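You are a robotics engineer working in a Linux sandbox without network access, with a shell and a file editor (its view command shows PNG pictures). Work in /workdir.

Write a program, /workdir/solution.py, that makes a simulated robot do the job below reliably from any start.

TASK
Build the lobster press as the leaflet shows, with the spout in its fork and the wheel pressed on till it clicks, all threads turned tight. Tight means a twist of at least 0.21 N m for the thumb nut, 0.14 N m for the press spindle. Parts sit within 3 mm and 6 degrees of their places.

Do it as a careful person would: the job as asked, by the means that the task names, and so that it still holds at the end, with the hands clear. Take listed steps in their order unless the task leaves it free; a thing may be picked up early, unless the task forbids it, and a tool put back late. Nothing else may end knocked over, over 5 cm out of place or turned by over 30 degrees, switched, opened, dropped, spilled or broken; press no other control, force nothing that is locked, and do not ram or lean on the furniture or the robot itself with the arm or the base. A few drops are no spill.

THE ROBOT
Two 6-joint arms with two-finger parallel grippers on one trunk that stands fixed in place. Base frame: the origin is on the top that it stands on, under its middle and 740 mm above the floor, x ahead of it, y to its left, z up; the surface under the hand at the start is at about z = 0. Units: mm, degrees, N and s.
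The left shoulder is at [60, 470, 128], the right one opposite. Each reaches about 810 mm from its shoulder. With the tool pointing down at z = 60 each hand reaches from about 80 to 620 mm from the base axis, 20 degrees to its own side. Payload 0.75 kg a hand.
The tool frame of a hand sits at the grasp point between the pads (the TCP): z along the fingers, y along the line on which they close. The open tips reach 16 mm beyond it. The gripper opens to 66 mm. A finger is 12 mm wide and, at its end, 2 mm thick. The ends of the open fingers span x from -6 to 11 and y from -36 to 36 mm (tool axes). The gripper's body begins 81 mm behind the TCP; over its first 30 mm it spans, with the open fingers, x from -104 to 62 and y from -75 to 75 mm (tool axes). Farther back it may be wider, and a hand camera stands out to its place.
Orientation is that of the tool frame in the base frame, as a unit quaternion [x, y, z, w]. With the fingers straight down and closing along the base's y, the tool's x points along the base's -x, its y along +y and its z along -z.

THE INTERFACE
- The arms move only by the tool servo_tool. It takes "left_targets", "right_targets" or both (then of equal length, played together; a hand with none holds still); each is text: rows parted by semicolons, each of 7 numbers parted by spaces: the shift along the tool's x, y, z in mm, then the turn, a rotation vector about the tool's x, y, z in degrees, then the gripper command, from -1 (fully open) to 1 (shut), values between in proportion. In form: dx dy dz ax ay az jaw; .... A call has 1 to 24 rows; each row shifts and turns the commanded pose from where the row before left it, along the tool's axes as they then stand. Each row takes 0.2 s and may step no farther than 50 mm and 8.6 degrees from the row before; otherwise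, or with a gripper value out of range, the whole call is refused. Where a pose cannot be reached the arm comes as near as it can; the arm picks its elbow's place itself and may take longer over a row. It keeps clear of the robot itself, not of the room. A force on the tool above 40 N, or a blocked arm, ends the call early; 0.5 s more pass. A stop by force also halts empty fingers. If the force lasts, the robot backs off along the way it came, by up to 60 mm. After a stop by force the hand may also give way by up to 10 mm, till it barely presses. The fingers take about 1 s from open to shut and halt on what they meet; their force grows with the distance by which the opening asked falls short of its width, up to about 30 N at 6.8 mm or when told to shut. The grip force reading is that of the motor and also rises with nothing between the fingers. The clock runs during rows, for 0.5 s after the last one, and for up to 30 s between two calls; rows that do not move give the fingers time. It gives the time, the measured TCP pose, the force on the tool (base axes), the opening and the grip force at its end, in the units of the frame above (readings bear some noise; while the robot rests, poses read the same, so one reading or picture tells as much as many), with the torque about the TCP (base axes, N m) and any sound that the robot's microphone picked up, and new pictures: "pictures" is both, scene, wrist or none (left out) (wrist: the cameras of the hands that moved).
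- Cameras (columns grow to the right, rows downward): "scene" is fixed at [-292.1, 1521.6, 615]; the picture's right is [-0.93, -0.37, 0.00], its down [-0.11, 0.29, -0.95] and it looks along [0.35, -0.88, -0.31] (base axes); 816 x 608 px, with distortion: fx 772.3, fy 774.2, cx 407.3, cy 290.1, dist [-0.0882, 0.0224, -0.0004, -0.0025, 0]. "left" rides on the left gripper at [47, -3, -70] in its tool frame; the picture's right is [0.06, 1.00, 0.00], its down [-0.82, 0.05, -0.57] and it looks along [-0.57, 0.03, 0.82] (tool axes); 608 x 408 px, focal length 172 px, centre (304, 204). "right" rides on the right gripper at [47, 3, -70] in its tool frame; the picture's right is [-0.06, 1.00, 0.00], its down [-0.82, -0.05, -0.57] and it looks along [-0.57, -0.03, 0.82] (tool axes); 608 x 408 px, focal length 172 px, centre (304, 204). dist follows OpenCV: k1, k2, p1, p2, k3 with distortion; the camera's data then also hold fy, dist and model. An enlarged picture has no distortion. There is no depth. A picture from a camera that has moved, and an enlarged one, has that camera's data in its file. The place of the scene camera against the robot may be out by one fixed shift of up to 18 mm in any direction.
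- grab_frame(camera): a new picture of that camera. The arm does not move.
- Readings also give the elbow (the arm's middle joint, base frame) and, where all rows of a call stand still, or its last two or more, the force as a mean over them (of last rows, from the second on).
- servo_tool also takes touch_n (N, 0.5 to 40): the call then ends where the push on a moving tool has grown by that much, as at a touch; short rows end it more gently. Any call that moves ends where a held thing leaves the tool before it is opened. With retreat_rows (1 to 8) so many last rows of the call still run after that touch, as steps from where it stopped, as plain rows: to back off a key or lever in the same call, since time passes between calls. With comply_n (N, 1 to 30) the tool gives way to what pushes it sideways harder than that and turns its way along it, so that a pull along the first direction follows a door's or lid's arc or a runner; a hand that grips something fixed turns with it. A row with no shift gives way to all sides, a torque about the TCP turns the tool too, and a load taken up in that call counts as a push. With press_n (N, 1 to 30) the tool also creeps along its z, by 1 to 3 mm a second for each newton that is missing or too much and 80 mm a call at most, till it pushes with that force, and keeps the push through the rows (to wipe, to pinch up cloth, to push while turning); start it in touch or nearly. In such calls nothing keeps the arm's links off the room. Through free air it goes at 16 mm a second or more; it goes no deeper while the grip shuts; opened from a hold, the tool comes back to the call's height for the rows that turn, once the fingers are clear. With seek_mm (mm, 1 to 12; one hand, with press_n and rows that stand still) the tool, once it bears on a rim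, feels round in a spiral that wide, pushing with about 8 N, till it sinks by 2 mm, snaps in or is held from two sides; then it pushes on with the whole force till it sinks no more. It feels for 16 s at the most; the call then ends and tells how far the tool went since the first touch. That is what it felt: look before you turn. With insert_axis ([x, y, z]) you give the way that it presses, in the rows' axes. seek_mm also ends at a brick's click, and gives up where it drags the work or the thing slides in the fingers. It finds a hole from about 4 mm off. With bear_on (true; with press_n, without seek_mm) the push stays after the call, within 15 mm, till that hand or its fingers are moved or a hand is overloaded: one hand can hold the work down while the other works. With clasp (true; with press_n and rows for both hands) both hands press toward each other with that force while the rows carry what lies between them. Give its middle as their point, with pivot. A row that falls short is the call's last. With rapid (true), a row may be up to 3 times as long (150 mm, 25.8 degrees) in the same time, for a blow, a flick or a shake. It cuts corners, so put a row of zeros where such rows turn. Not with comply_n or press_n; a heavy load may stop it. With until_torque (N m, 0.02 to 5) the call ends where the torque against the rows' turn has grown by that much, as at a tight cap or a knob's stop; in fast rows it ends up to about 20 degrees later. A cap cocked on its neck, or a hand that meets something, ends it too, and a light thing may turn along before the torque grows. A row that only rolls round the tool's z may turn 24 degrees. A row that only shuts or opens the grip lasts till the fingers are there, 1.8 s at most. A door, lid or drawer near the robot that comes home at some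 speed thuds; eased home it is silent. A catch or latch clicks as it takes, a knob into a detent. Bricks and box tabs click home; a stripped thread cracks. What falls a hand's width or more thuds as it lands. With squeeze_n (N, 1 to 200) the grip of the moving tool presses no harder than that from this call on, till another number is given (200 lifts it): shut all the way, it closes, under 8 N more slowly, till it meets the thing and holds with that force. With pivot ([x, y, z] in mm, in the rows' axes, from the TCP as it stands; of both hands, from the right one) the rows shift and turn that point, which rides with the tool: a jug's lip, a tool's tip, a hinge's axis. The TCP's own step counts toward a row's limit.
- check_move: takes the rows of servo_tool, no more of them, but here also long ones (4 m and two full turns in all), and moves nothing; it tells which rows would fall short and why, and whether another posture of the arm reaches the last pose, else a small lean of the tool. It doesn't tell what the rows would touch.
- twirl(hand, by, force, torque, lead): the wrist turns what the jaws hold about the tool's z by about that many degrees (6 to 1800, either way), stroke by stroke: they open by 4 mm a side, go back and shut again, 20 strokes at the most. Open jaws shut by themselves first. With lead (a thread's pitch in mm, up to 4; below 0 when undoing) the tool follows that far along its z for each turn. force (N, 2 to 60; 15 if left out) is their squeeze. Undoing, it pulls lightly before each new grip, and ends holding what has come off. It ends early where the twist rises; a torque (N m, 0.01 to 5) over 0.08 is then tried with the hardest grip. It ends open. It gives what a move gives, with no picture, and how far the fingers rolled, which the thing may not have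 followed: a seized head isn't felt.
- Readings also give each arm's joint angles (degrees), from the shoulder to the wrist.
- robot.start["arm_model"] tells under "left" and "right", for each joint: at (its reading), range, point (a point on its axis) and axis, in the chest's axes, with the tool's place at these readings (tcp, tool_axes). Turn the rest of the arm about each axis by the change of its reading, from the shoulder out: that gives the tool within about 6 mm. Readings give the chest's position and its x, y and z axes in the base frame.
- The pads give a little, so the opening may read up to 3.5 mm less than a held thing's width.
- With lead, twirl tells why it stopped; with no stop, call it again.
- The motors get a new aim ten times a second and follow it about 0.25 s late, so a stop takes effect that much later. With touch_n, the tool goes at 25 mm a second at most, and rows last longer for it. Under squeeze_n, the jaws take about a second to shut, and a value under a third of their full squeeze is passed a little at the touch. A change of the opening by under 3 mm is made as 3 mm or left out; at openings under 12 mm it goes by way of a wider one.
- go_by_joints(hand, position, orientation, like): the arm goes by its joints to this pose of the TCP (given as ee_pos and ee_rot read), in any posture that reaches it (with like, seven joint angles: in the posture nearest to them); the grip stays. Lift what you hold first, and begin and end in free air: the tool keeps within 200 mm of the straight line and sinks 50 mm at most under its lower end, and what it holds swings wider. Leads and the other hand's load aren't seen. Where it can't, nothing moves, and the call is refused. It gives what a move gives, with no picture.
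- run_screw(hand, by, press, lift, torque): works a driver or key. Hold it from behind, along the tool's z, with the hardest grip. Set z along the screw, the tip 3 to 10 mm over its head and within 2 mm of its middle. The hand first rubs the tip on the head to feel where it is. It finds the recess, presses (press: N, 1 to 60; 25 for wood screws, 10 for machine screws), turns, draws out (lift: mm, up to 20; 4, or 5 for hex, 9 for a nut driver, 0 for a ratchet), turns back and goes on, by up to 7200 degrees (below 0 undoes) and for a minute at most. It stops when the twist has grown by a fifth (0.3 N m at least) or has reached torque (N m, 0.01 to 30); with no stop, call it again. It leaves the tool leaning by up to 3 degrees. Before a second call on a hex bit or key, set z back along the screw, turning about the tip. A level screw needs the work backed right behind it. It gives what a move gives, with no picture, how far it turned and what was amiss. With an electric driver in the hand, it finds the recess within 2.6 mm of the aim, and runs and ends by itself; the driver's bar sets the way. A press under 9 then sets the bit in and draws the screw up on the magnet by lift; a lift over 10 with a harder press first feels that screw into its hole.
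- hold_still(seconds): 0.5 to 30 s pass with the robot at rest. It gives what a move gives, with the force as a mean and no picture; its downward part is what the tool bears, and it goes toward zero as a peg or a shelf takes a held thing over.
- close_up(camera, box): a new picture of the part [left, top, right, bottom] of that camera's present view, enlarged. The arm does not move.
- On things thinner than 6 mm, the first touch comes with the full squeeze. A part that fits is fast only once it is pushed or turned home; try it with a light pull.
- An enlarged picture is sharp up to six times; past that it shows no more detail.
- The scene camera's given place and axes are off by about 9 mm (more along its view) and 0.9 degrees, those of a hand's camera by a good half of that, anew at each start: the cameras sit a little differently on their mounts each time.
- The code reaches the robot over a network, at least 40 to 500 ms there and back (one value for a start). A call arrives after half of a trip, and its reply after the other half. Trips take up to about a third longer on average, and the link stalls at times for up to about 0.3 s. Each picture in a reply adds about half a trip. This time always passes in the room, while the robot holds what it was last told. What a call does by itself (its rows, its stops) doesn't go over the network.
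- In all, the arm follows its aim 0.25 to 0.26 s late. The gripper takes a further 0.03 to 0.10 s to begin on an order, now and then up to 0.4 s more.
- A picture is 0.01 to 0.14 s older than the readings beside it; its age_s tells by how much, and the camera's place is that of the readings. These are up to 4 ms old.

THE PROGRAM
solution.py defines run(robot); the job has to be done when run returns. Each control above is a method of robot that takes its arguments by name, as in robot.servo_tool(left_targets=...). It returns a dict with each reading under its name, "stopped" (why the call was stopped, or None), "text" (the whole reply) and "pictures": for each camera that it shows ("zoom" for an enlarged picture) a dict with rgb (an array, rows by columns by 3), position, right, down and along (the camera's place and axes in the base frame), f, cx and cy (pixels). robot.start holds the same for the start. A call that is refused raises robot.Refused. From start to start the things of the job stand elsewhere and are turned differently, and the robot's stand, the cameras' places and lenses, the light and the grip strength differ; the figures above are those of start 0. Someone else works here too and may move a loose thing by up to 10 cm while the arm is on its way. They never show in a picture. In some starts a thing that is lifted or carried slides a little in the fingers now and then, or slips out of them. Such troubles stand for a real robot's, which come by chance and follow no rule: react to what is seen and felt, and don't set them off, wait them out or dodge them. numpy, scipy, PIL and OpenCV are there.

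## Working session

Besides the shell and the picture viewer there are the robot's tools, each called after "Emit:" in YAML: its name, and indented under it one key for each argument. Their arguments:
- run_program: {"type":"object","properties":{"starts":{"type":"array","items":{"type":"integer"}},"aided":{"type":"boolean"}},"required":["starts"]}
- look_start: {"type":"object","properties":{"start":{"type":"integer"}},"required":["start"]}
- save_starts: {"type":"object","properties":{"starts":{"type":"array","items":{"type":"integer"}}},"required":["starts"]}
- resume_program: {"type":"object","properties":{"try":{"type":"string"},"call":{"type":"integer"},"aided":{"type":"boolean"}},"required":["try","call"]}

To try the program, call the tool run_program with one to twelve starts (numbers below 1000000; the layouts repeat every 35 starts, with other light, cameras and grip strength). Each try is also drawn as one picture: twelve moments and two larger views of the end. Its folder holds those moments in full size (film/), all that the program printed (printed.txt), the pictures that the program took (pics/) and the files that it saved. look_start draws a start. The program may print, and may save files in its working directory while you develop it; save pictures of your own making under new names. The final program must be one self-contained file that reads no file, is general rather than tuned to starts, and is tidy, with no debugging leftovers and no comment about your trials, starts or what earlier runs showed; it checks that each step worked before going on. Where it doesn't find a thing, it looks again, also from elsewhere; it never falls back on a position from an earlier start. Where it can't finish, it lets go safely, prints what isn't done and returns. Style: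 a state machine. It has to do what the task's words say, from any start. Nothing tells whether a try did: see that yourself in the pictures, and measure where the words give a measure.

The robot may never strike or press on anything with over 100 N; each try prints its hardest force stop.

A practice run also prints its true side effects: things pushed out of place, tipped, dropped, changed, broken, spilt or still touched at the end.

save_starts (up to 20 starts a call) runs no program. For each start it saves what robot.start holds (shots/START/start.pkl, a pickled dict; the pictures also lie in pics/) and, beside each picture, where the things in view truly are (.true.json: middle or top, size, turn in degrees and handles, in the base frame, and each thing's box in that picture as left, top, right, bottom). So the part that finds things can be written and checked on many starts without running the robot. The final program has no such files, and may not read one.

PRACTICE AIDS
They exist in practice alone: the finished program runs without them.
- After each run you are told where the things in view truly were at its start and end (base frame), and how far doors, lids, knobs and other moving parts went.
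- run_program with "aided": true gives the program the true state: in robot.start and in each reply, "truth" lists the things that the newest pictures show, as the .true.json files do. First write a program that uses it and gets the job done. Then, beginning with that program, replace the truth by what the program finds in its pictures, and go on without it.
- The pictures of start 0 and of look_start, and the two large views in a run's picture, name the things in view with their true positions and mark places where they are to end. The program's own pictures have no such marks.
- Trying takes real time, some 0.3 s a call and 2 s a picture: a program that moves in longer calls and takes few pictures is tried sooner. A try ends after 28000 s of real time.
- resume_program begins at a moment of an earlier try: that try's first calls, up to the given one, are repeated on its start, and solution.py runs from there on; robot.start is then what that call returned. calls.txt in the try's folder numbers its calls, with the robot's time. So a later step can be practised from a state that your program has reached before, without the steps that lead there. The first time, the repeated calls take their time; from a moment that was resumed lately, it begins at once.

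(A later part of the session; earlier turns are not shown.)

```bash
cd /workdir; ls; ls dev; wc -l dev/?_*.py; cat dev/b.sh
```

```text
dev
old
pics
runs
shots
solution.py
start0
v
a_geom.py
b.sh
b_kin.py
c_arm.py
caldata.pkl
caldata2.pkl
calls.py
cam.pkl
carries.py
cp.sh
d_parts.py
df.py
dimfit.py
e_room.py
f_calib.py
fake.py
final.py
fing.pkl
fits.py
g_find.py
h_grip.py
hooks.py
i_work.py
j_screw.py
k_job.py
lg.sh
mk.py
mont.py
rec.py
show.py
slips.py
state.py
stats.py
sub.py
t_aim.py
t_find.py
t_grade.py
t_hand.py
t_hand2.py
t_pin.py
t_plan.py
t_recheck.py
t_regrade.py
t_spin.py
truthroom.py
util.py
x1.py
x2.py
x3.py
   502 dev/a_geom.py
    82 dev/b_kin.py
   230 dev/c_arm.py
   241 dev/d_parts.py
   173 dev/e_room.py
   125 dev/f_calib.py
   218 dev/g_find.py
   183 dev/h_grip.py
   265 dev/i_work.py
   166 dev/j_screw.py
   251 dev/k_job.py
    32 dev/t_aim.py
    30 dev/t_find.py
    37 dev/t_grade.py
    28 dev/t_hand.py
    15 dev/t_hand2.py
    23 dev/t_pin.py
    27 dev/t_plan.py
    18 dev/t_recheck.py
    13 dev/t_regrade.py
    21 dev/t_spin.py
  2680 total
#!/bin/bash
cd /workdir; python3 dev/mk.py $(ls dev/[a-z]_*.py | grep -v '/t_' | sed 's/dev\///; s/\.py//') rec truthroom hooks $@ && python3 -m pyflakes solution.py 2>/dev/null | grep -v "imported but unused\|redefinition"; python3 -c "import ast;ast.parse(open('/workdir/solution.py').read())"
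```

```bash
cd /workdir; cat dev/i_work.py
```

```text
from h_grip import *


# ------------------------------------------------------------------ taking and setting down

class Hold:
    """A thing in the fingers, its pose in the tool's frame, and how often it has come to grief in this grip."""

    def __init__(self, thing, grips, T):
        self.thing, self.grips, self.T, self.mishaps = thing, grips, T, 0


class Bench:
    """The press as far as it is built, and the hands' work on it."""

    def __init__(self, room, base):
        self.room, self.base, self.built = room, base, [base]

    def recheck(self, arm, thing):
        """Looks closely at a thing where it is thought to lie, and corrects its pose."""
        view, kind, others = arm.look(thing.surroundings), thing.kind, self.room.but(thing)
        loose = belief(8, 4, 6, 3)
        prior = belief(8, 0.3, 6, 0.8) if self.room.stand(thing) else loose
        yaws = (-6, 0, 6) if kind in (POT, YOKE, WHEEL) or thing.tilt > 45 else (0,)
        poses = [pivoted(thing.T, thing.middle, about(UP, yaw)) for yaw in yaws]
        fit = search(view, kind.model, poses, lattice(12, 1.5), 1.5, prior, screens(others), expected=thing.T)
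        if kind in (*STACKED, YOKE, WHEEL) and fit.share < 0.8:
            tips = [thing.T] + [thing.tipped(a, tip) for a in range(0, 360, 45) for tip in (7, 14, 21)]
            other = search(view, kind.model, tips, lattice(14, 2), 2, loose, screens(others), keep=6)
            if other.clarity > fit.clarity + 0.06 and angle(other.T[:3, 2], fit.T[:3, 2]) > 3:
                fit, prior = other, loose
        if kind is POT:
            fit = refine([view], kind.model, handle_first(view, fit.T, 30), prior, screens(others), (4, 2.5, 1.2))
        if grade([view], kind, fit.T, others) < 0.25:
            raise Trouble(f"the {kind.name} is not where it was")
        thing.T = fit.T

    def reach_for(self, thing, plan):
        """Brings the open hand before a thing; tells whether that lies as the plan has it."""
        arm, planned = plan.arm, thing.T
        self.room.use(arm)
        self.room.travel(arm, backed(thing.T @ plan.grip, BACK_OFF))
        self.recheck(arm, thing)
        shift, degrees = apart(planned @ plan.grip, thing.T @ plan.grip)
        if shift > 11 or degrees > 12:
            return False
        if apart(arm.tool, backed(thing.T @ plan.grip, BACK_OFF))[0] > 8:
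            arm.go(backed(thing.T @ plan.grip, BACK_OFF))
            self.recheck(arm, thing)
        return True

    def pinch(self, arm, grips, goal, name):
        """Shuts the fingers at a pose, and again a little higher or lower if they hold a little too much or little."""
        for _ in range(4):
            if arm.feel(goal, 10, free=True) and apart(arm.tool, goal)[0] > 5:
                raise Trouble(f"the fingers met something on their way to the {name}")
            arm.settle(goal, 0.9, PINCH, 3)
            before = arm.tool
            arm.grip(0)
            if grips.fits(arm.width):
                return before
            if arm.width < 1 or abs(arm.width - grips.width) > 7:
                break
            goal = backed(goal, np.copysign(2.0, arm.width - grips.width))
            arm.grip(grips.opening)
        raise Trouble(f"the fingers missed the {name}")

    def take(self, thing, plan, lift):
        """Grips a thing as planned and lifts it."""
        arm, goal = plan.arm, thing.T @ plan.grip
        arm.grip(plan.grips.opening)
        arm.go(backed(goal, 32))
        arm.settle(backed(goal, 32), 1.5)
        held = inverse(self.pinch(arm, plan.grips, goal, thing.kind.name)) @ thing.T
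        arm.load = Hold(thing, plan.grips, shifted(held, (inverse(plan.grip) - held)[:3, 3] * [0, 1, 0]))
        clear = lifted(arm.tool, lift)
        if arm.feel(clear, 16, free=True) and arm.tool[2, 3] < clear[2, 3] - 12:
            raise Trouble(f"the {thing.kind.name} is stuck")
        self.inspect(arm)

    def find_in_hand(self, arm, others=()):
        """Finds how the held thing sits in the fingers; gives the share of its edges that show."""
        hold, kind = arm.load, arm.load.thing.kind
        hold.thing.T = arm.tool @ hold.T
        view, others = arm.look(hold.thing.surroundings), screens(others)
        end_on = kind is NUT and angle(hold.T[:3, 2], -UP) < 30
        expected, prior, best = view.tool @ hold.T, belief(3, 0.5 if end_on else 4), None
        axis = 1.7 * hold.T[:3, 2] if kind is YOKE else np.array([1, 0, 0])
        slides = (0, 14, 28) if kind is COLUMN else (0,)
        for reach, roll, tip, slide in ((4, 3, 8, 0), *((15, 4, 35, slide) for slide in slides)):
            turns = [about((0, 1, 0), b) @ turn(axis * np.radians(a * roll))
                     for a in range(-2, 3) for b in np.linspace(-tip, tip, 2 * round(tip / 5) + 1)]
            held = shifted(hold.T, -slide * view.tool[2, :3] * [1, 0, 1])
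            poses = [view.tool @ pivoted(held, PINCH, R) for R in ([np.eye(3)] if end_on else turns)]
            step = max(1.0, reach / 8)
            shifts = lattice(reach, step, view.tool[:3, 0], view.tool[:3, 2])
            fit = search(view, kind.model, poses, shifts, 1.5 * step, prior, others, expected=expected)
            if best is None or fit.clarity > best.clarity + 0.05:
                best = fit
            if best.share > (0.82 if kind is COLUMN else 0.65):
                break
        if kind is POT:
            best = refine([view], kind.model, handle_first(view, best.T, 16), prior, others, (2.5, 1.5, 1.2))
        if best.share > 0.5:
            hold.T, hold.thing.T = inverse(view.tool) @ best.T, best.T
        return best.share

    def inspect(self, arm):
        if not arm.holding or self.find_in_hand(arm) < (0.3 if arm.load.grips.fits(arm.width) else 0.5):
            raise Trouble(f"the {arm.load.thing.kind.name} does not show in the fingers")

    def register(self, view, point, thing, guides):
        """The shift from where the press is known to where the picture shows it, about a point."""
        centre = pose(point)
        hiding = screens([thing, *(other for other in self.built if other not in guides)])
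        fit = search(view, Group(guides, centre), [centre], lattice(6, 1.5), 1.5, belief(1.5, 0.1, 0.5, 0.7), hiding,
                     expected=centre)
        if fit.share < 0.35 and fit.count > 110:
            raise Trouble("the press does not show where it stood")
        return fit.T @ inverse(centre) if fit.share > 0.45 and fit.share * fit.count > 15 else np.eye(4)

    def guides(self):
        """The parts of the press to go by; those stacked in the middle have some play."""
        return [thing for thing in self.built if thing.kind not in STACKED]

    def aside(self, arm, hover, rod):
        """A pose near the one over the rods from which the held column or yoke does not hide them."""
        kind = arm.load.thing.kind
        if kind is COLUMN:
            ahead, side = level(heading(hover[:3, 2])), 26 * hover[:3, 1] * [1, 1, 0]
            shifts = [s * side - back * ahead - 20 * UP for back in (22, 45, 70) for s in (-1, 1)]
        else:
            shifts = [s * 32 * rod[:3, 1] for s in (-1, 1)]
        poses = np.array([shifted(hover, shift) for shift in shifts])
        joints = arm.linkage.solve(poses)
        cost = arm.linkage.strain(joints) + arm.linkage.burden(joints, kind.weight)
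        cost += np.linalg.norm(shifts, axis=1) / 20 + [6 * (not arm.sees(T, rod[:3, 3])) for T in poses]
        cost += [0 if self.room.margin(arm, q[None]) > 8 else np.inf for q in joints]
        return poses[cost.argmin()] if np.isfinite(cost.min()) else hover

    def sight(self, arm, end, drop):
        """Looks at the place where the held thing is to enter; gives the thing's end as seen, first over the opening
        that takes it and then on the base's own axis."""
        hold, kind = arm.load, arm.load.thing.kind
        hover = lifted(end @ inverse(hold.T), drop + headroom(kind))
        if kind in (COLUMN, YOKE):
            hover = self.aside(arm, hover, lifted(end, drop - 25))
        arm.settle(hover, 4.0)
        mouth = apply(lifted(end, drop), kind.corners * [1, 1, 0] + around(0, 24, 24, 24))
        view = arm.look(mouth)
        hold.thing.T = view.tool @ hold.T
        seat = self.register(view, mouth.mean(0), hold.thing, self.guides()) @ end
        if kind in STACKED[1:]:
            return self.register(view, mouth.mean(0), hold.thing, self.built) @ end, seat
        return seat, seat

    def lower(self, arm, goal, drop):
        """Lets the held thing down from over its opening; gives how far above its goal the hand has ended."""
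        stages, most = ((drop - 9, 9), (4, 12), (-5, 7)), np.inf
        if arm.load.thing.kind is NUT:
            stages, most = ((-10, 8),), 5
        for height, touch in stages:
            if height < 0 or 2 < height < arm.tool[2, 3] - goal[2, 3] - 3:
                if arm.feel(lifted(goal, height), touch, most=most) or arm.tool[2, 3] > goal[2, 3] + height + 4:
                    break
        return arm.tool[2, 3] - goal[2, 3]

    def centre(self, arm, seat):
        """Eases a held thing that has some play off its seat, and brings it over the middle."""
        foot = arm.load.T[:3, 3]
        miss = (seat[:3, 3] - apply(arm.tool, foot)) * [1, 1, 0]
        arm.settle(shifted(arm.tool, miss + 2 * UP), 0.6, foot, 7)

    def insert(self, arm, end, drop):
        """Lowers the held thing from over its place onto its seat, `drop` mm from where it begins to enter."""
        hold, kind = arm.load, arm.load.thing.kind
        entry, seat = self.sight(arm, end, drop)
        goal, foot = entry @ inverse(hold.T), hold.T[:3, 3]
        arm.go(lifted(goal, drop + 7))
        arm.settle(lifted(goal, drop + 7), 0.6, foot, 6)
        left, slack = self.lower(arm, goal, drop), min(4.0, 0.3 * drop)
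        if left > slack:
            arm.press(8, 3, seek_mm=6, insert_axis=[float(v) for v in -arm.tool[2, :3]])
            found = (apply(arm.tool, foot) - apply(goal, foot)) * [1, 1, 0]
            left = self.lower(arm, shifted(goal, found), drop) if np.linalg.norm(found) < 9 else np.inf
        unsure = kind in (*STACKED, COLUMN, YOKE) or (kind is not NUT and left > 4.5)
        if unsure and self.find_in_hand(arm, self.built) > 0.55:
            miss = hold.thing.T[:3, 3] - seat[:3, 3]
            left = miss[2] if hold.thing.tilt < 5 and np.hypot(*miss[:2]) < 7 else np.inf
        if not -7.5 < left < slack + 0.7:
            raise Trouble(f"the {kind.name} does not come to rest on its seat")
        if kind in STACKED:
            self.centre(arm, seat)

    def press_home(self, arm):
        """Presses the held thing down till it clicks."""
        for force in (20, 26, 30, 30):
            if not arm.clicks:
                arm.press(force, 8)
        arm.press(1, 6)
        if not arm.clicks:
            raise Trouble(f"the {arm.load.thing.kind.name} does not click")

    def put_down(self, arm, end):
        """Sets the held thing on the counter."""
        thing, height = arm.load.thing, headroom(arm.load.thing.kind)
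        self.room.travel(arm, lifted(end @ inverse(arm.load.T), height))
        height = 12 if self.find_in_hand(arm) > 0.5 else height
        goal = end @ inverse(arm.load.T)
        arm.go(lifted(goal, height))
        arm.settle(lifted(goal, height), 3.0)
        arm.feel(lifted(goal, -7), 5)
        self.release(arm)
        thing.T = shifted(end, (thing.middle - apply(end, thing.kind.middle)) * [1, 1, 0])

    def release(self, arm):
        """Opens the fingers and draws them back."""
        opening = arm.load.grips.opening
        arm.let_go()
        arm.grip(opening)
        arm.go(backed(arm.tool, BACK_OFF), 20)
        arm.grip(66)

    def retreat(self, arm):
        """Draws a hand out of a tight place: up with what it still holds, or else open and back along its fingers."""
        while arm.holding:
            thing, height = arm.load.thing, arm.tool[2, 3]
            thing.T = arm.tool @ arm.load.T
            if min(thing.bounds[0][2], *(other.distance(thing.skin).min() for other in self.room.but(thing))) > 14:
                return
            arm.feel(lifted(arm.tool, 25), 16)
            if arm.tool[2, 3] < height + 5:
                break
        arm.let_go()
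        if arm.jaw > -1:
            if arm.jaw == 1:
                arm.grip(min(arm.width + 16, 66))
            arm.feel(backed(arm.tool, 55), 20)
            arm.grip(66)

    def shows_seated(self, view, thing, within):
        """Tells whether the picture has the thing so near to where it belongs on the press."""
        seat = self.register(view, thing.middle, thing, self.guides()) @ thing.T
        fit = search(view, thing.kind.model, [seat], lattice(5, 1), 1.5, belief(3, 1, 3, 1.5), screens(self.built))
        miss = gap(seat, fit.T)
        near = np.hypot(*miss[:2]) < within and abs(miss[2]) < 4.5 and apart(seat, fit.T)[1] < 5
        return near and grade([view], thing.kind, fit.T, self.built) > 0.25

    def follow_press(self, arm):
        """Looks with an empty hand whether the press still stands where it stood, and where it has gone if not."""
        group, point = Group(self.guides(), self.base.T), self.base.T[:3, 3] + 60 * UP
        stack = screens(thing for thing in self.built if thing.kind in STACKED)
        for reach, yaw in ((12, 0), (112, 45), (112, -45)):
            poses = [self.base.T @ upright((0, 0, 0), a) for a in range(-reach // 3, reach // 3 + 1, 4)]
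            for view in self.room.watch(arm, point, around(point, 110 + reach, 110 + reach), 380, yaw, 25):
                step = 3 if reach < 20 else 8
                fit = search(view, group, poses, lattice(reach, step), step, belief(12, 0.1, 5, 0.7),
                             stack if reach < 20 else (), keep=6)
                if fit.share > 0.45 and fit.count > 100:
                    if max(apart(self.base.T, fit.T)) > 2:
                        move = upright(fit.T[:3, 3] * [1, 1, 0], heading(fit.T[:3, 0])) @ inverse(self.base.T)
                        for thing in self.built:
                            thing.T = move @ thing.T
                    return
        raise Trouble("the press is nowhere to be seen")
```

```bash
cd /workdir; cat dev/g_find.py dev/k_job.py
```

```text
from f_calib import *


# ------------------------------------------------------------------ finding things

SURE, CLEAR, FAINT = 0.45, 0.33, 0.22
LAID_OUT = {SPINDLE: (0, 92)}
FALLEN = {POT: (0, 13, 90), BASKET: (0, 13, 90), PLUNGER: (0, 13, 125), COLUMN: (0, 90), YOKE: (0,),
          NUT: (0, 90, 124), SPINDLE: (0, 92), WHEEL: (0, 19)}


def screens(things):
    return [(thing.kind.model, thing.T) for thing in things]


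def evidence(view, kind, T, others):
    """For each edge point of a thing that is in view: how clearly it shows, how clearly the edges do that run the
    least clear way, whether the colour beside it fits, and whether it is on the thing's main body."""
    _, points, pixels, normals = view.outline(kind.model, T, screens(others))
    own = ~view.explained[pixels[:, 1].astype(int), pixels[:, 0].astype(int)]
    if own.sum() < 4:
        return np.zeros((0, 4))
    points, pixels, normals = apply(inverse(T), points[own]), pixels[own], normals[own]
    strength = view.contrast(pixels, normals, 7)
    edge, beside = strength[:, 6:9].max(1), strength[:, [0, 1, 2, 3, 4, 10, 11, 12, 13, 14]].mean(1)
    clear = np.maximum(edge - 0.8 * beside - 0.01, 0) / (edge + 0.03)
    by_way = np.linalg.solve(normals.T @ normals + 1e-6 * np.eye(2), (normals.T * clear) @ normals)
    inside = view.sample(view.tone, (pixels - 2.5 * normals)[None])[0]
    warmth = inside[:, 0] - inside[:, 2]
    return np.c_[clear, np.full(len(clear), np.linalg.eigvals(by_way).real.min()),
                 (warmth > kind.warmth[0]) & (warmth < kind.warmth[1]),
                 np.argmin([np.abs(solid.distance(points)) for solid in kind.solids], axis=0) == 0]


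def grade(views, kind, T, others):
    """How well the pictures bear out a thing at this pose, by its edges and its colour: from 0 to 1."""
    clear, weakest, fitting, main = np.vstack([evidence(view, kind, T, others) for view in views]).T
    if not clear.any():
        return 0.0
    whole = max(len(view.outline(kind.model, T, whole=True)[0]) for view in views)
    body = clear @ main / main.sum() if main.sum() > 5 else 1.0
    showing = min(clear.mean(), weakest.mean() / 0.7, body / 0.55)
    return float(showing * min(len(clear) / (0.6 * whole + 1), 1) * min(fitting.mean() / kind.warmth[2], 1))


def candidates(view, kind, rests, region, step):
    """Scores and poses at which the picture's edges suggest the thing, the best two for each tile and rest."""
    low, high = region[:, :2].min(0), region[:, :2].max(0)
    counts = np.ceil((high - low) / max(140.0, 1.5 * kind.size)).astype(int)
    size = (high - low) / counts
    shifts = lattice(size.max() / 2, step)
    shifts = shifts[(np.abs(shifts[:, :2]) < size / 2 + step).all(1)]
    found = []
    for index in np.ndindex(*counts):
        centre = np.r_[low + size * (np.array(index) + 0.5), 0]
        seen = shifts[view.inside(view.pixels(centre + shifts + UP * (rests[-1][2, 3] + 10)), -kind.size / 4)]
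        for T in rests if len(seen) else ():
            T = shifted(T, centre)
            scores = sweep(view, kind.model, T, seen, step, 80)
            for _ in range(2):
                found.append((scores.max(), shifted(T, seen[scores.argmax()]), view))
                scores = np.where(np.linalg.norm(seen - seen[scores.argmax()], axis=1) < 20, -1, scores)
    return found


def handle_first(view, T, span):
    """A pot's pose, turned about its axis by up to `span` degrees to where its brass handle shows, if it does."""
    top = np.array(box((-3.5, 0, 3.5), (52, 57, 62, 67), (58,)), float)
    beside = np.array(box((-13, 13), (55, 61, 67), (54,)), float)

    def merit(U):
        points = apply(U, top)
        hidden = [model.hides(apply(inverse(S), points), apply(inverse(S), view.eye)) for model, S in view.screens]
        if np.mean(view.inside(view.pixels(points)) & ~np.any(hidden, axis=0)) < 0.5:
            return -1.0
        shine = min(brass(view, points), 0.9) - 0.4 * np.clip(brass(view, apply(U, beside)), 0, 0.9)
        return 0.5 * shine + sweep(view, POT_ENDS, U, np.zeros((1, 3)), 2)[0]

    marks = {yaw: merit(T @ upright((0, 0, 0), yaw)) for yaw in range(-span, span + 1, 2)}
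    yaw = max(marks, key=marks.get)
    return T @ upright((0, 0, 0), yaw) if marks[yaw] > max(0.25, marks[0] + 0.03) else T


def best_first(graded):
    return sorted(graded, key=lambda option: -option[0])


def hunt(views, kind, rests, region, others, prior):
    """Grades and things of this kind, the best first, that rest in one of these ways within a region."""
    def free(T):
        thing = Thing(kind, T)
        return all(other.distance(thing.core) > -4.5 and other.distance(thing.skin).min() > -9 for other in others)

    step = np.clip(kind.size / 16, 4, 10)
    tried, graded = [], []
    for _, T, view in sorted((c for v in views for c in candidates(v, kind, rests, region, step)), key=lambda c: -c[0]):
        if any(np.linalg.norm(gap(T, U) * [1, 1, 1, *[kind.size] * 3]) < 3 * step for U in tried) or not free(T):
            continue
        tried.append(T)
        spreads = np.geomspace(np.clip(step * view.f / view.local(T[:3, 3])[2], 3, 10), 2, 4)
        near = refine([view], kind.model, T, prior, screens(others), spreads).T
        if kind is POT:
            T = near = handle_first(view, near, 180)
        near = refine(views, kind.model, near, prior, screens(others), (5, 3, 2, 1.5), expected=T).T
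        if free(near):
            graded.append((grade(views, kind, near, others), Thing(kind, near)))
        if len(tried) >= (6 if any(mark > SURE for mark, _ in graded) else 20):
            break
    return best_first(graded)


def explain(views, things):
    """Takes the edges of known things out of the search for others."""
    for view in views:
        view.explained |= view.covered(screens(things))


class Lookout:
    """Finds the things on the counter with the hands' cameras."""

    SPOTS = np.array(box((130, 320, 510, 650), range(-450, 510, 190), (0,)), float)
    SIDES = {"left": (310, TRAY, (POT, WHEEL, PLUNGER, BASKET)),
             "right": (-200, DRAINER, (COLUMN, COLUMN, YOKE, NUT, NUT, SPINDLE))}

    def __init__(self, room):
        self.room = room

    def nearest_arm(self, point):
        return min(self.room.arms, key=lambda arm: np.linalg.norm(point - arm.linkage.shoulder))

    def overview(self, arm, yaw):
        """Pictures of an arm's side of the counter, and of the leaflet behind it."""
        def watch(point, area, distance, lean):
            return self.room.watch(arm, point, area, distance, yaw - heading(point - arm.linkage.shoulder), lean)

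        y = self.SIDES[arm.name][0]
        points = np.array([(270, y, 10), (410, y, 10), (550, y, 10)], float)
        views = [view for p, lean in zip(points, (0, 5, 25)) for view in watch(p, around(p, 90, 190), 350, lean)]
        return views, watch(np.array([580, 0.4 * y + 30, 70]), None, 400, 40)

    def survey(self, yaw):
        """Finds the leaflet, the trays and the parts; parts that do not show well stay on the list of the missing."""
        room, flat = self.room, belief(20, 0.1, 8, 0.5)
        pictures = {arm: self.overview(arm, yaw) for arm in room.arms[::-1]}
        facing_us = [upright((0, 0, 0), a) for a in range(-120, -59, 3)]
        found = hunt([view for _, far in pictures.values() for view in far], LEAFLET, facing_us,
                     around((620, 50, 0), 80, 220), [], flat)
        if not found or found[0][0] < CLEAR:
            raise Trouble("the leaflet does not show")
        room.things = room.but(UNSEEN) + [found[0][1]]
        sides = [(*self.SIDES[arm.name], views) for arm, (views, _) in pictures.items()]
        wanted = [[Thing(kind, pose((360, y, 0))) for kind in kinds] for y, _, kinds, _ in sides]
        room.missing = sum(wanted, [])
        for y, tray, _, views in sides:
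            explain(views, room.things)
            for mark, thing in hunt(views, tray, tray.rests([0]), around((360, y, 0), 90, 90), [], flat)[:1]:
                room.things += [thing] if mark > CLEAR else []
                explain(views, room.things[-1:])
        return [(thing, views) for things, (*_, views) in zip(wanted, sides) for thing in things]

    def pick_out(self, thing, views):
        """Looks for a part in the pictures of the survey, and closer where these leave doubt."""
        kind = thing.kind
        prior = belief(10, 1, 10, 2) if kind in STANDING else belief(10, 6, 10, 4)
        region = around(thing.T[:3, 3] + [70, 0, 0], 260, 200)
        found = self.hunt_in(views, kind, region, LAID_OUT.get(kind, [0]), [TRAY_FLOOR], prior)
        if found and found[0][0] > SURE:
            self.accept(thing, found[0][1].T)
        else:
            self.follow_up(thing, found, [])
        if thing in self.room.things:
            explain(views, [thing])

    def accept(self, thing, T):
        thing.T = T
        self.room.stand(thing)
        self.room.missing.remove(thing)
        self.room.things.append(thing)

    def hunt_in(self, views, kind, region, tilts, heights, prior):
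        rests = [[lifted(T, z) for z in heights for T in kind.rests([tilt])] for tilt in tilts]
        return best_first(sum((hunt(views, kind, alike, region, self.room.things, prior) for alike in rests), []))

    def hunt_near(self, views, kind, point, reach, heights):
        return self.hunt_in(views, kind, around(point, reach, reach), FALLEN[kind], heights, belief(8, 5, 8, 4))

    def pinpoint(self, thing, point, heights):
        """Looks closely from two sides for a missing thing near a point; tells whether it is there."""
        arm, area = self.nearest_arm(point), around(point, thing.kind.size + 35, thing.kind.size + 35)
        views = [view for yaw in (-40, 40) for view in self.room.watch(arm, point, area, 240, yaw, 15)]
        for mark, found in self.hunt_near(views, thing.kind, point, 40, heights)[:1]:
            if mark > CLEAR:
                self.accept(thing, found.T)
        return thing in self.room.things

    def follow_up(self, thing, found, rejected):
        """Looks closely at the two best new leads; tells whether the thing is at one of them."""
        looks = 0
        for mark, lead in found:
            if mark > FAINT and looks < 2 and all(np.linalg.norm(lead.middle - other) > 30 for other in rejected):
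                if self.pinpoint(thing, lead.middle, [max(lead.bounds[0][2], 0)]):
                    return True
                rejected.append(lead.middle)
                looks += 1
        return False

    def find(self, thing, base):
        """Searches the counter for a missing thing, from where it last was outward, and again from another side."""
        last = thing.middle * [1, 1, 0]
        for yaw in (0, 55):
            rejected = []
            for spot in [last, *sorted(self.SPOTS, key=lambda spot: np.linalg.norm(spot - last))]:
                views = self.room.watch(self.nearest_arm(spot), spot, around(spot, 130, 130), 330, yaw)
                explain(views, self.room.things)
                heights = [TRAY_FLOOR, PLATE_TOP] if base.distance(spot) < 120 else [TRAY_FLOOR]
                if self.follow_up(thing, self.hunt_near(views, thing.kind, spot, 130, heights), rejected):
                    return
        raise Trouble(f"the {thing.kind.name} is nowhere to be seen")
from j_screw import *


# ------------------------------------------------------------------ the job

class Step:
    """A part's turn in the leaflet: where it comes to rest on the base, how far it slides down to there once it has
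    entered, and how far it has to be lifted from where it lay."""

    def __init__(self, kind, height, drop, lift, places=(0,)):
        self.kind, self.drop, self.lift = kind, drop, lift
        self.seats = [pose((x, 0, height)) for x in places]


RODS = (-ROD_SPAN, ROD_SPAN)
STEPS = [Step(POT, 22, 12, 40), Step(BASKET, 26, 58, 30), Step(PLUNGER, 90, 20, 30),
         *[Step(COLUMN, 22, 162, 50, RODS)] * 2, Step(YOKE, 157, 27, 30),
         *[Step(NUT, 180, 4, 25, RODS)] * 2, Step(SPINDLE, 145, 34, 35), Step(WHEEL, 199, 14, 30)]


class Job:
    """The state machine: each state does one thing, checks it and gives the next state; None ends the job."""

    PATIENCE = 9

    def __init__(self, robot):
        self.robot = robot
        self.room = Room([Arm(robot, name) for name in ("left", "right")])
        self.bench = Bench(self.room, Thing(BASE, np.eye(4)))
        self.lookout = Lookout(self.room)
        self.steps, self.unsorted, self.failures = list(STEPS), [], 0
        self.begin_step()

    def begin_step(self):
        self.thing = self.arm = self.plan = self.seat = self.screwing = None
        self.failures, self.rounds, self.detours, self.doubts, self.fast = 0, 0, 0, 0, False
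        self.room.mishaps = []
        for arm in self.room.arms:
            arm.clicks = 0

    @property
    def step(self):
        return self.steps[0]

    def free_seats(self):
        taken = [thing.T[:2, 3] for thing in self.bench.built if thing.kind is self.step.kind]
        seats = [self.bench.base.T @ seat for seat in self.step.seats]
        return [seat for seat in seats if all(np.linalg.norm(seat[:2, 3] - place) > 20 for place in taken)]

    def nearest_seat(self, point):
        return min(self.free_seats(), key=lambda seat: np.linalg.norm(seat[:2, 3] - point[:2]))

    def on_press(self, thing):
        offset = thing.T[:3, 3] - self.nearest_seat(thing.middle)[:3, 3]
        return np.hypot(*offset[:2]) < 45 and offset[2] > -20

    def run(self):
        state = self.calibrate
        while state:
            try:
                state = state()
            except (Trouble, self.robot.Refused) as trouble:
                print(f"{state.__name__}: {trouble}")
                state = self.after_trouble(state)

    def after_trouble(self, state):
        self.failures += 1
        if state == self.finish:
            return self.finish if self.failures < self.PATIENCE + 3 else None
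        if state == self.give_up:
            return self.finish
        if self.failures > self.PATIENCE:
            return self.give_up
        if state in (self.calibrate, self.survey, self.pick_out, self.review):
            return state
        if state == self.take:
            self.room.mishaps.append(self.thing.T @ self.plan.grip)
        elif self.arm:
            self.room.mishaps.append(self.arm.tool)
        return self.recover

    def calibrate(self):
        self.bench.base.T = upright((300, 70 + (0, 0, -170, 170)[self.failures % 4], 0))
        Calibration(self.room, self.bench.base).run()
        self.room.things.append(self.bench.base)
        return self.survey

    def survey(self):
        self.unsorted = self.lookout.survey((0, 25, -25)[self.failures % 3])
        return self.pick_out

    def pick_out(self):
        while self.unsorted:
            self.lookout.pick_out(*self.unsorted.pop(0))
        self.begin_step()
        return self.choose

    def choose(self):
        """Plans the next leg of a part of this step's kind."""
        self.rounds += 1
        if self.rounds > 3 * self.PATIENCE:
            return self.give_up
        if any(thing.kind is self.step.kind for thing in self.room.missing):
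            return self.find
        loose = [thing for thing in self.room.but(*self.bench.built) if thing.kind is self.step.kind]
        routes = [route(self.room, thing, self.lift(thing), self.free_seats(), self.step.drop, 2.5 + 5 * self.detours)
                  for thing in loose]
        self.plan, self.thing = min(zip(routes, loose), key=lambda option: option[0].cost)
        if self.plan.arm is None:
            raise Trouble(f"neither hand can get at the {self.step.kind.name}")
        self.arm = self.plan.arm
        return self.take

    def lift(self, thing):
        return self.step.drop + 20 if self.on_press(thing) else self.step.lift

    def find(self):
        """Looks for a missing part, on its seat first if it was last seen near there."""
        step = self.step
        self.thing = thing = next(thing for thing in self.room.missing if thing.kind is step.kind)
        seat = self.nearest_seat(thing.middle)
        if self.on_press(thing):
            sunk = THREADS[step.kind].travel - self.screwing.left() if self.screwing else 0
            self.lookout.pinpoint(thing, apply(seat, step.kind.middle), seat[2, 3] + np.array([-sunk, 10]))
        if thing in self.room.missing:
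            self.lookout.find(thing, self.bench.base)
        offset = thing.T[:3, 3] - seat[:3, 3]
        if np.hypot(*offset[:2]) > 5 or not -15 < offset[2] < 4 or thing.tilt > 7:
            self.screwing = None
            return self.choose
        if step.kind in THREADS:
            self.screwing = self.screwing or Screwing(self.room, thing)
            self.seat = self.seat if self.seat is not None and apart(self.seat, seat)[0] < 20 else seat
            return self.tighten
        self.seat, self.arm = seat, self.lookout.nearest_arm(thing.middle)
        return self.choose if self.doubts or (step.kind is WHEEL and not self.fast) else self.check

    def take(self):
        if not self.bench.reach_for(self.thing, self.plan):
            return self.choose
        self.bench.take(self.thing, self.plan, self.lift(self.thing))
        return self.carry if self.plan.direct else self.set_down

    def carry(self):
        """Takes the held part to its seat and lowers it there."""
        arm, drop, planned = self.arm, self.step.drop, self.plan.end @ self.plan.grip
        height = drop + headroom(self.step.kind)
        for _ in range(3):
            shift, degrees = apart(inverse(arm.load.T), self.plan.grip)
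            if shift > 5 or degrees > 7 or self.room.mishaps:
                self.plan.grip, self.plan.end = inverse(arm.load.T), best_end(self.room, arm, self.free_seats(), drop)
            if self.plan.end is None:
                self.room.mishaps.append(planned)
                return self.set_down
            hover = lifted(self.plan.end @ inverse(arm.load.T), height)
            self.room.use(arm)
            self.room.travel(arm, hover)
            self.bench.inspect(arm)
            if max(apart(hover, lifted(self.plan.end @ inverse(arm.load.T), height))) < 8:
                break
        self.seat = self.nearest_seat(self.plan.end[:3, 3])
        self.bench.insert(arm, self.plan.end, drop)
        return self.fasten

    def set_down(self):
        """Puts the held part on the counter, to be taken anew."""
        end = None if self.plan.direct else self.plan.end
        for poses in resting_places(self.room, self.thing) if end is None else ():
            end = best_end(self.room, self.arm, poses, 0) if end is None else end
        if end is None:
            raise Trouble(f"there is no place to put the {self.thing.kind.name} down")
        self.room.use(self.arm)
        self.bench.put_down(self.arm, end)
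        self.detours += 1
        return self.choose

    def fasten(self):
        """Presses the wheel home or starts a thread, and lets go."""
        if self.step.kind in THREADS:
            self.screwing = Screwing(self.room, self.thing)
            self.screwing.start(self.arm, self.seat)
            return self.tighten
        if self.step.kind is WHEEL:
            self.bench.press_home(self.arm)
            self.fast = True
        self.bench.release(self.arm)
        return self.check

    def tighten(self):
        self.thing.T = self.seat
        try:
            self.screwing.tighten(self.seat)
        finally:
            self.arm = self.screwing.arm
        self.fast = self.screwing.left() < 1.5
        self.seat = lifted(self.seat, -self.screwing.thread.travel)
        return self.check

    def check(self):
        """Takes a part as built if it is felt to be fast, or shows on its seat from one of two sides."""
        thing, bench = self.thing, self.bench
        thing.T, within = self.seat, min(1.9 + 0.3 * self.doubts, 2.8) if thing.kind in STACKED else 4.5
        if not (self.fast or bench.shows_seated(self.arm.look(thing.surroundings), thing, within) or any(
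                bench.shows_seated(view, thing, within)
                for view in self.room.watch(self.arm, thing.middle, around(thing.middle, 110, 110), 270, 30, 25))):
            self.doubts += 1
            raise Trouble(f"the {thing.kind.name} does not show on its seat")
        bench.built.append(thing)
        self.steps.pop(0)
        self.begin_step()
        return self.choose if self.steps else self.review

    def recover(self):
        """Frees the hand and looks where the press is; a part that the hand no longer holds is searched for."""
        arm = self.arm or self.lookout.nearest_arm(self.bench.base.middle)
        self.bench.retreat(arm)
        if self.thing and not arm.load:
            self.room.lose(self.thing)
        if self.bench.base.distance(arm.tool[:3, 3] * [1, 1, 0]) < 100:
            self.bench.follow_press(next(other for other in (arm, *self.room.arms) if not other.load))
        if arm.load:
            arm.load.mishaps += 1
            hopeful = self.plan.direct and self.plan.end is not None and arm.load.mishaps < 3
            return self.carry if hopeful else self.set_down
        return self.choose

    def review(self):
        self.bench.follow_press(self.lookout.nearest_arm(self.bench.base.middle))
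        print("The press is built.")
        return self.finish

    def give_up(self):
        print("Not done:", ", ".join(step.kind.name for step in self.steps) or "the last look at the press")
        if self.arm:
            self.bench.retreat(self.arm)
            if self.arm.load:
                self.set_down()
        return self.finish

    def finish(self):
        """Takes both hands clear, and empty."""
        for arm in sorted(self.room.arms, key=lambda arm: arm is not self.arm):
            if arm.load:
                arm.feel(lifted(arm.tool, -arm.tool[2, 3]), 6)
                arm.let_go()
                self.bench.retreat(arm)
            self.room.park(arm)


def run(robot):
    Job(robot).run()
```

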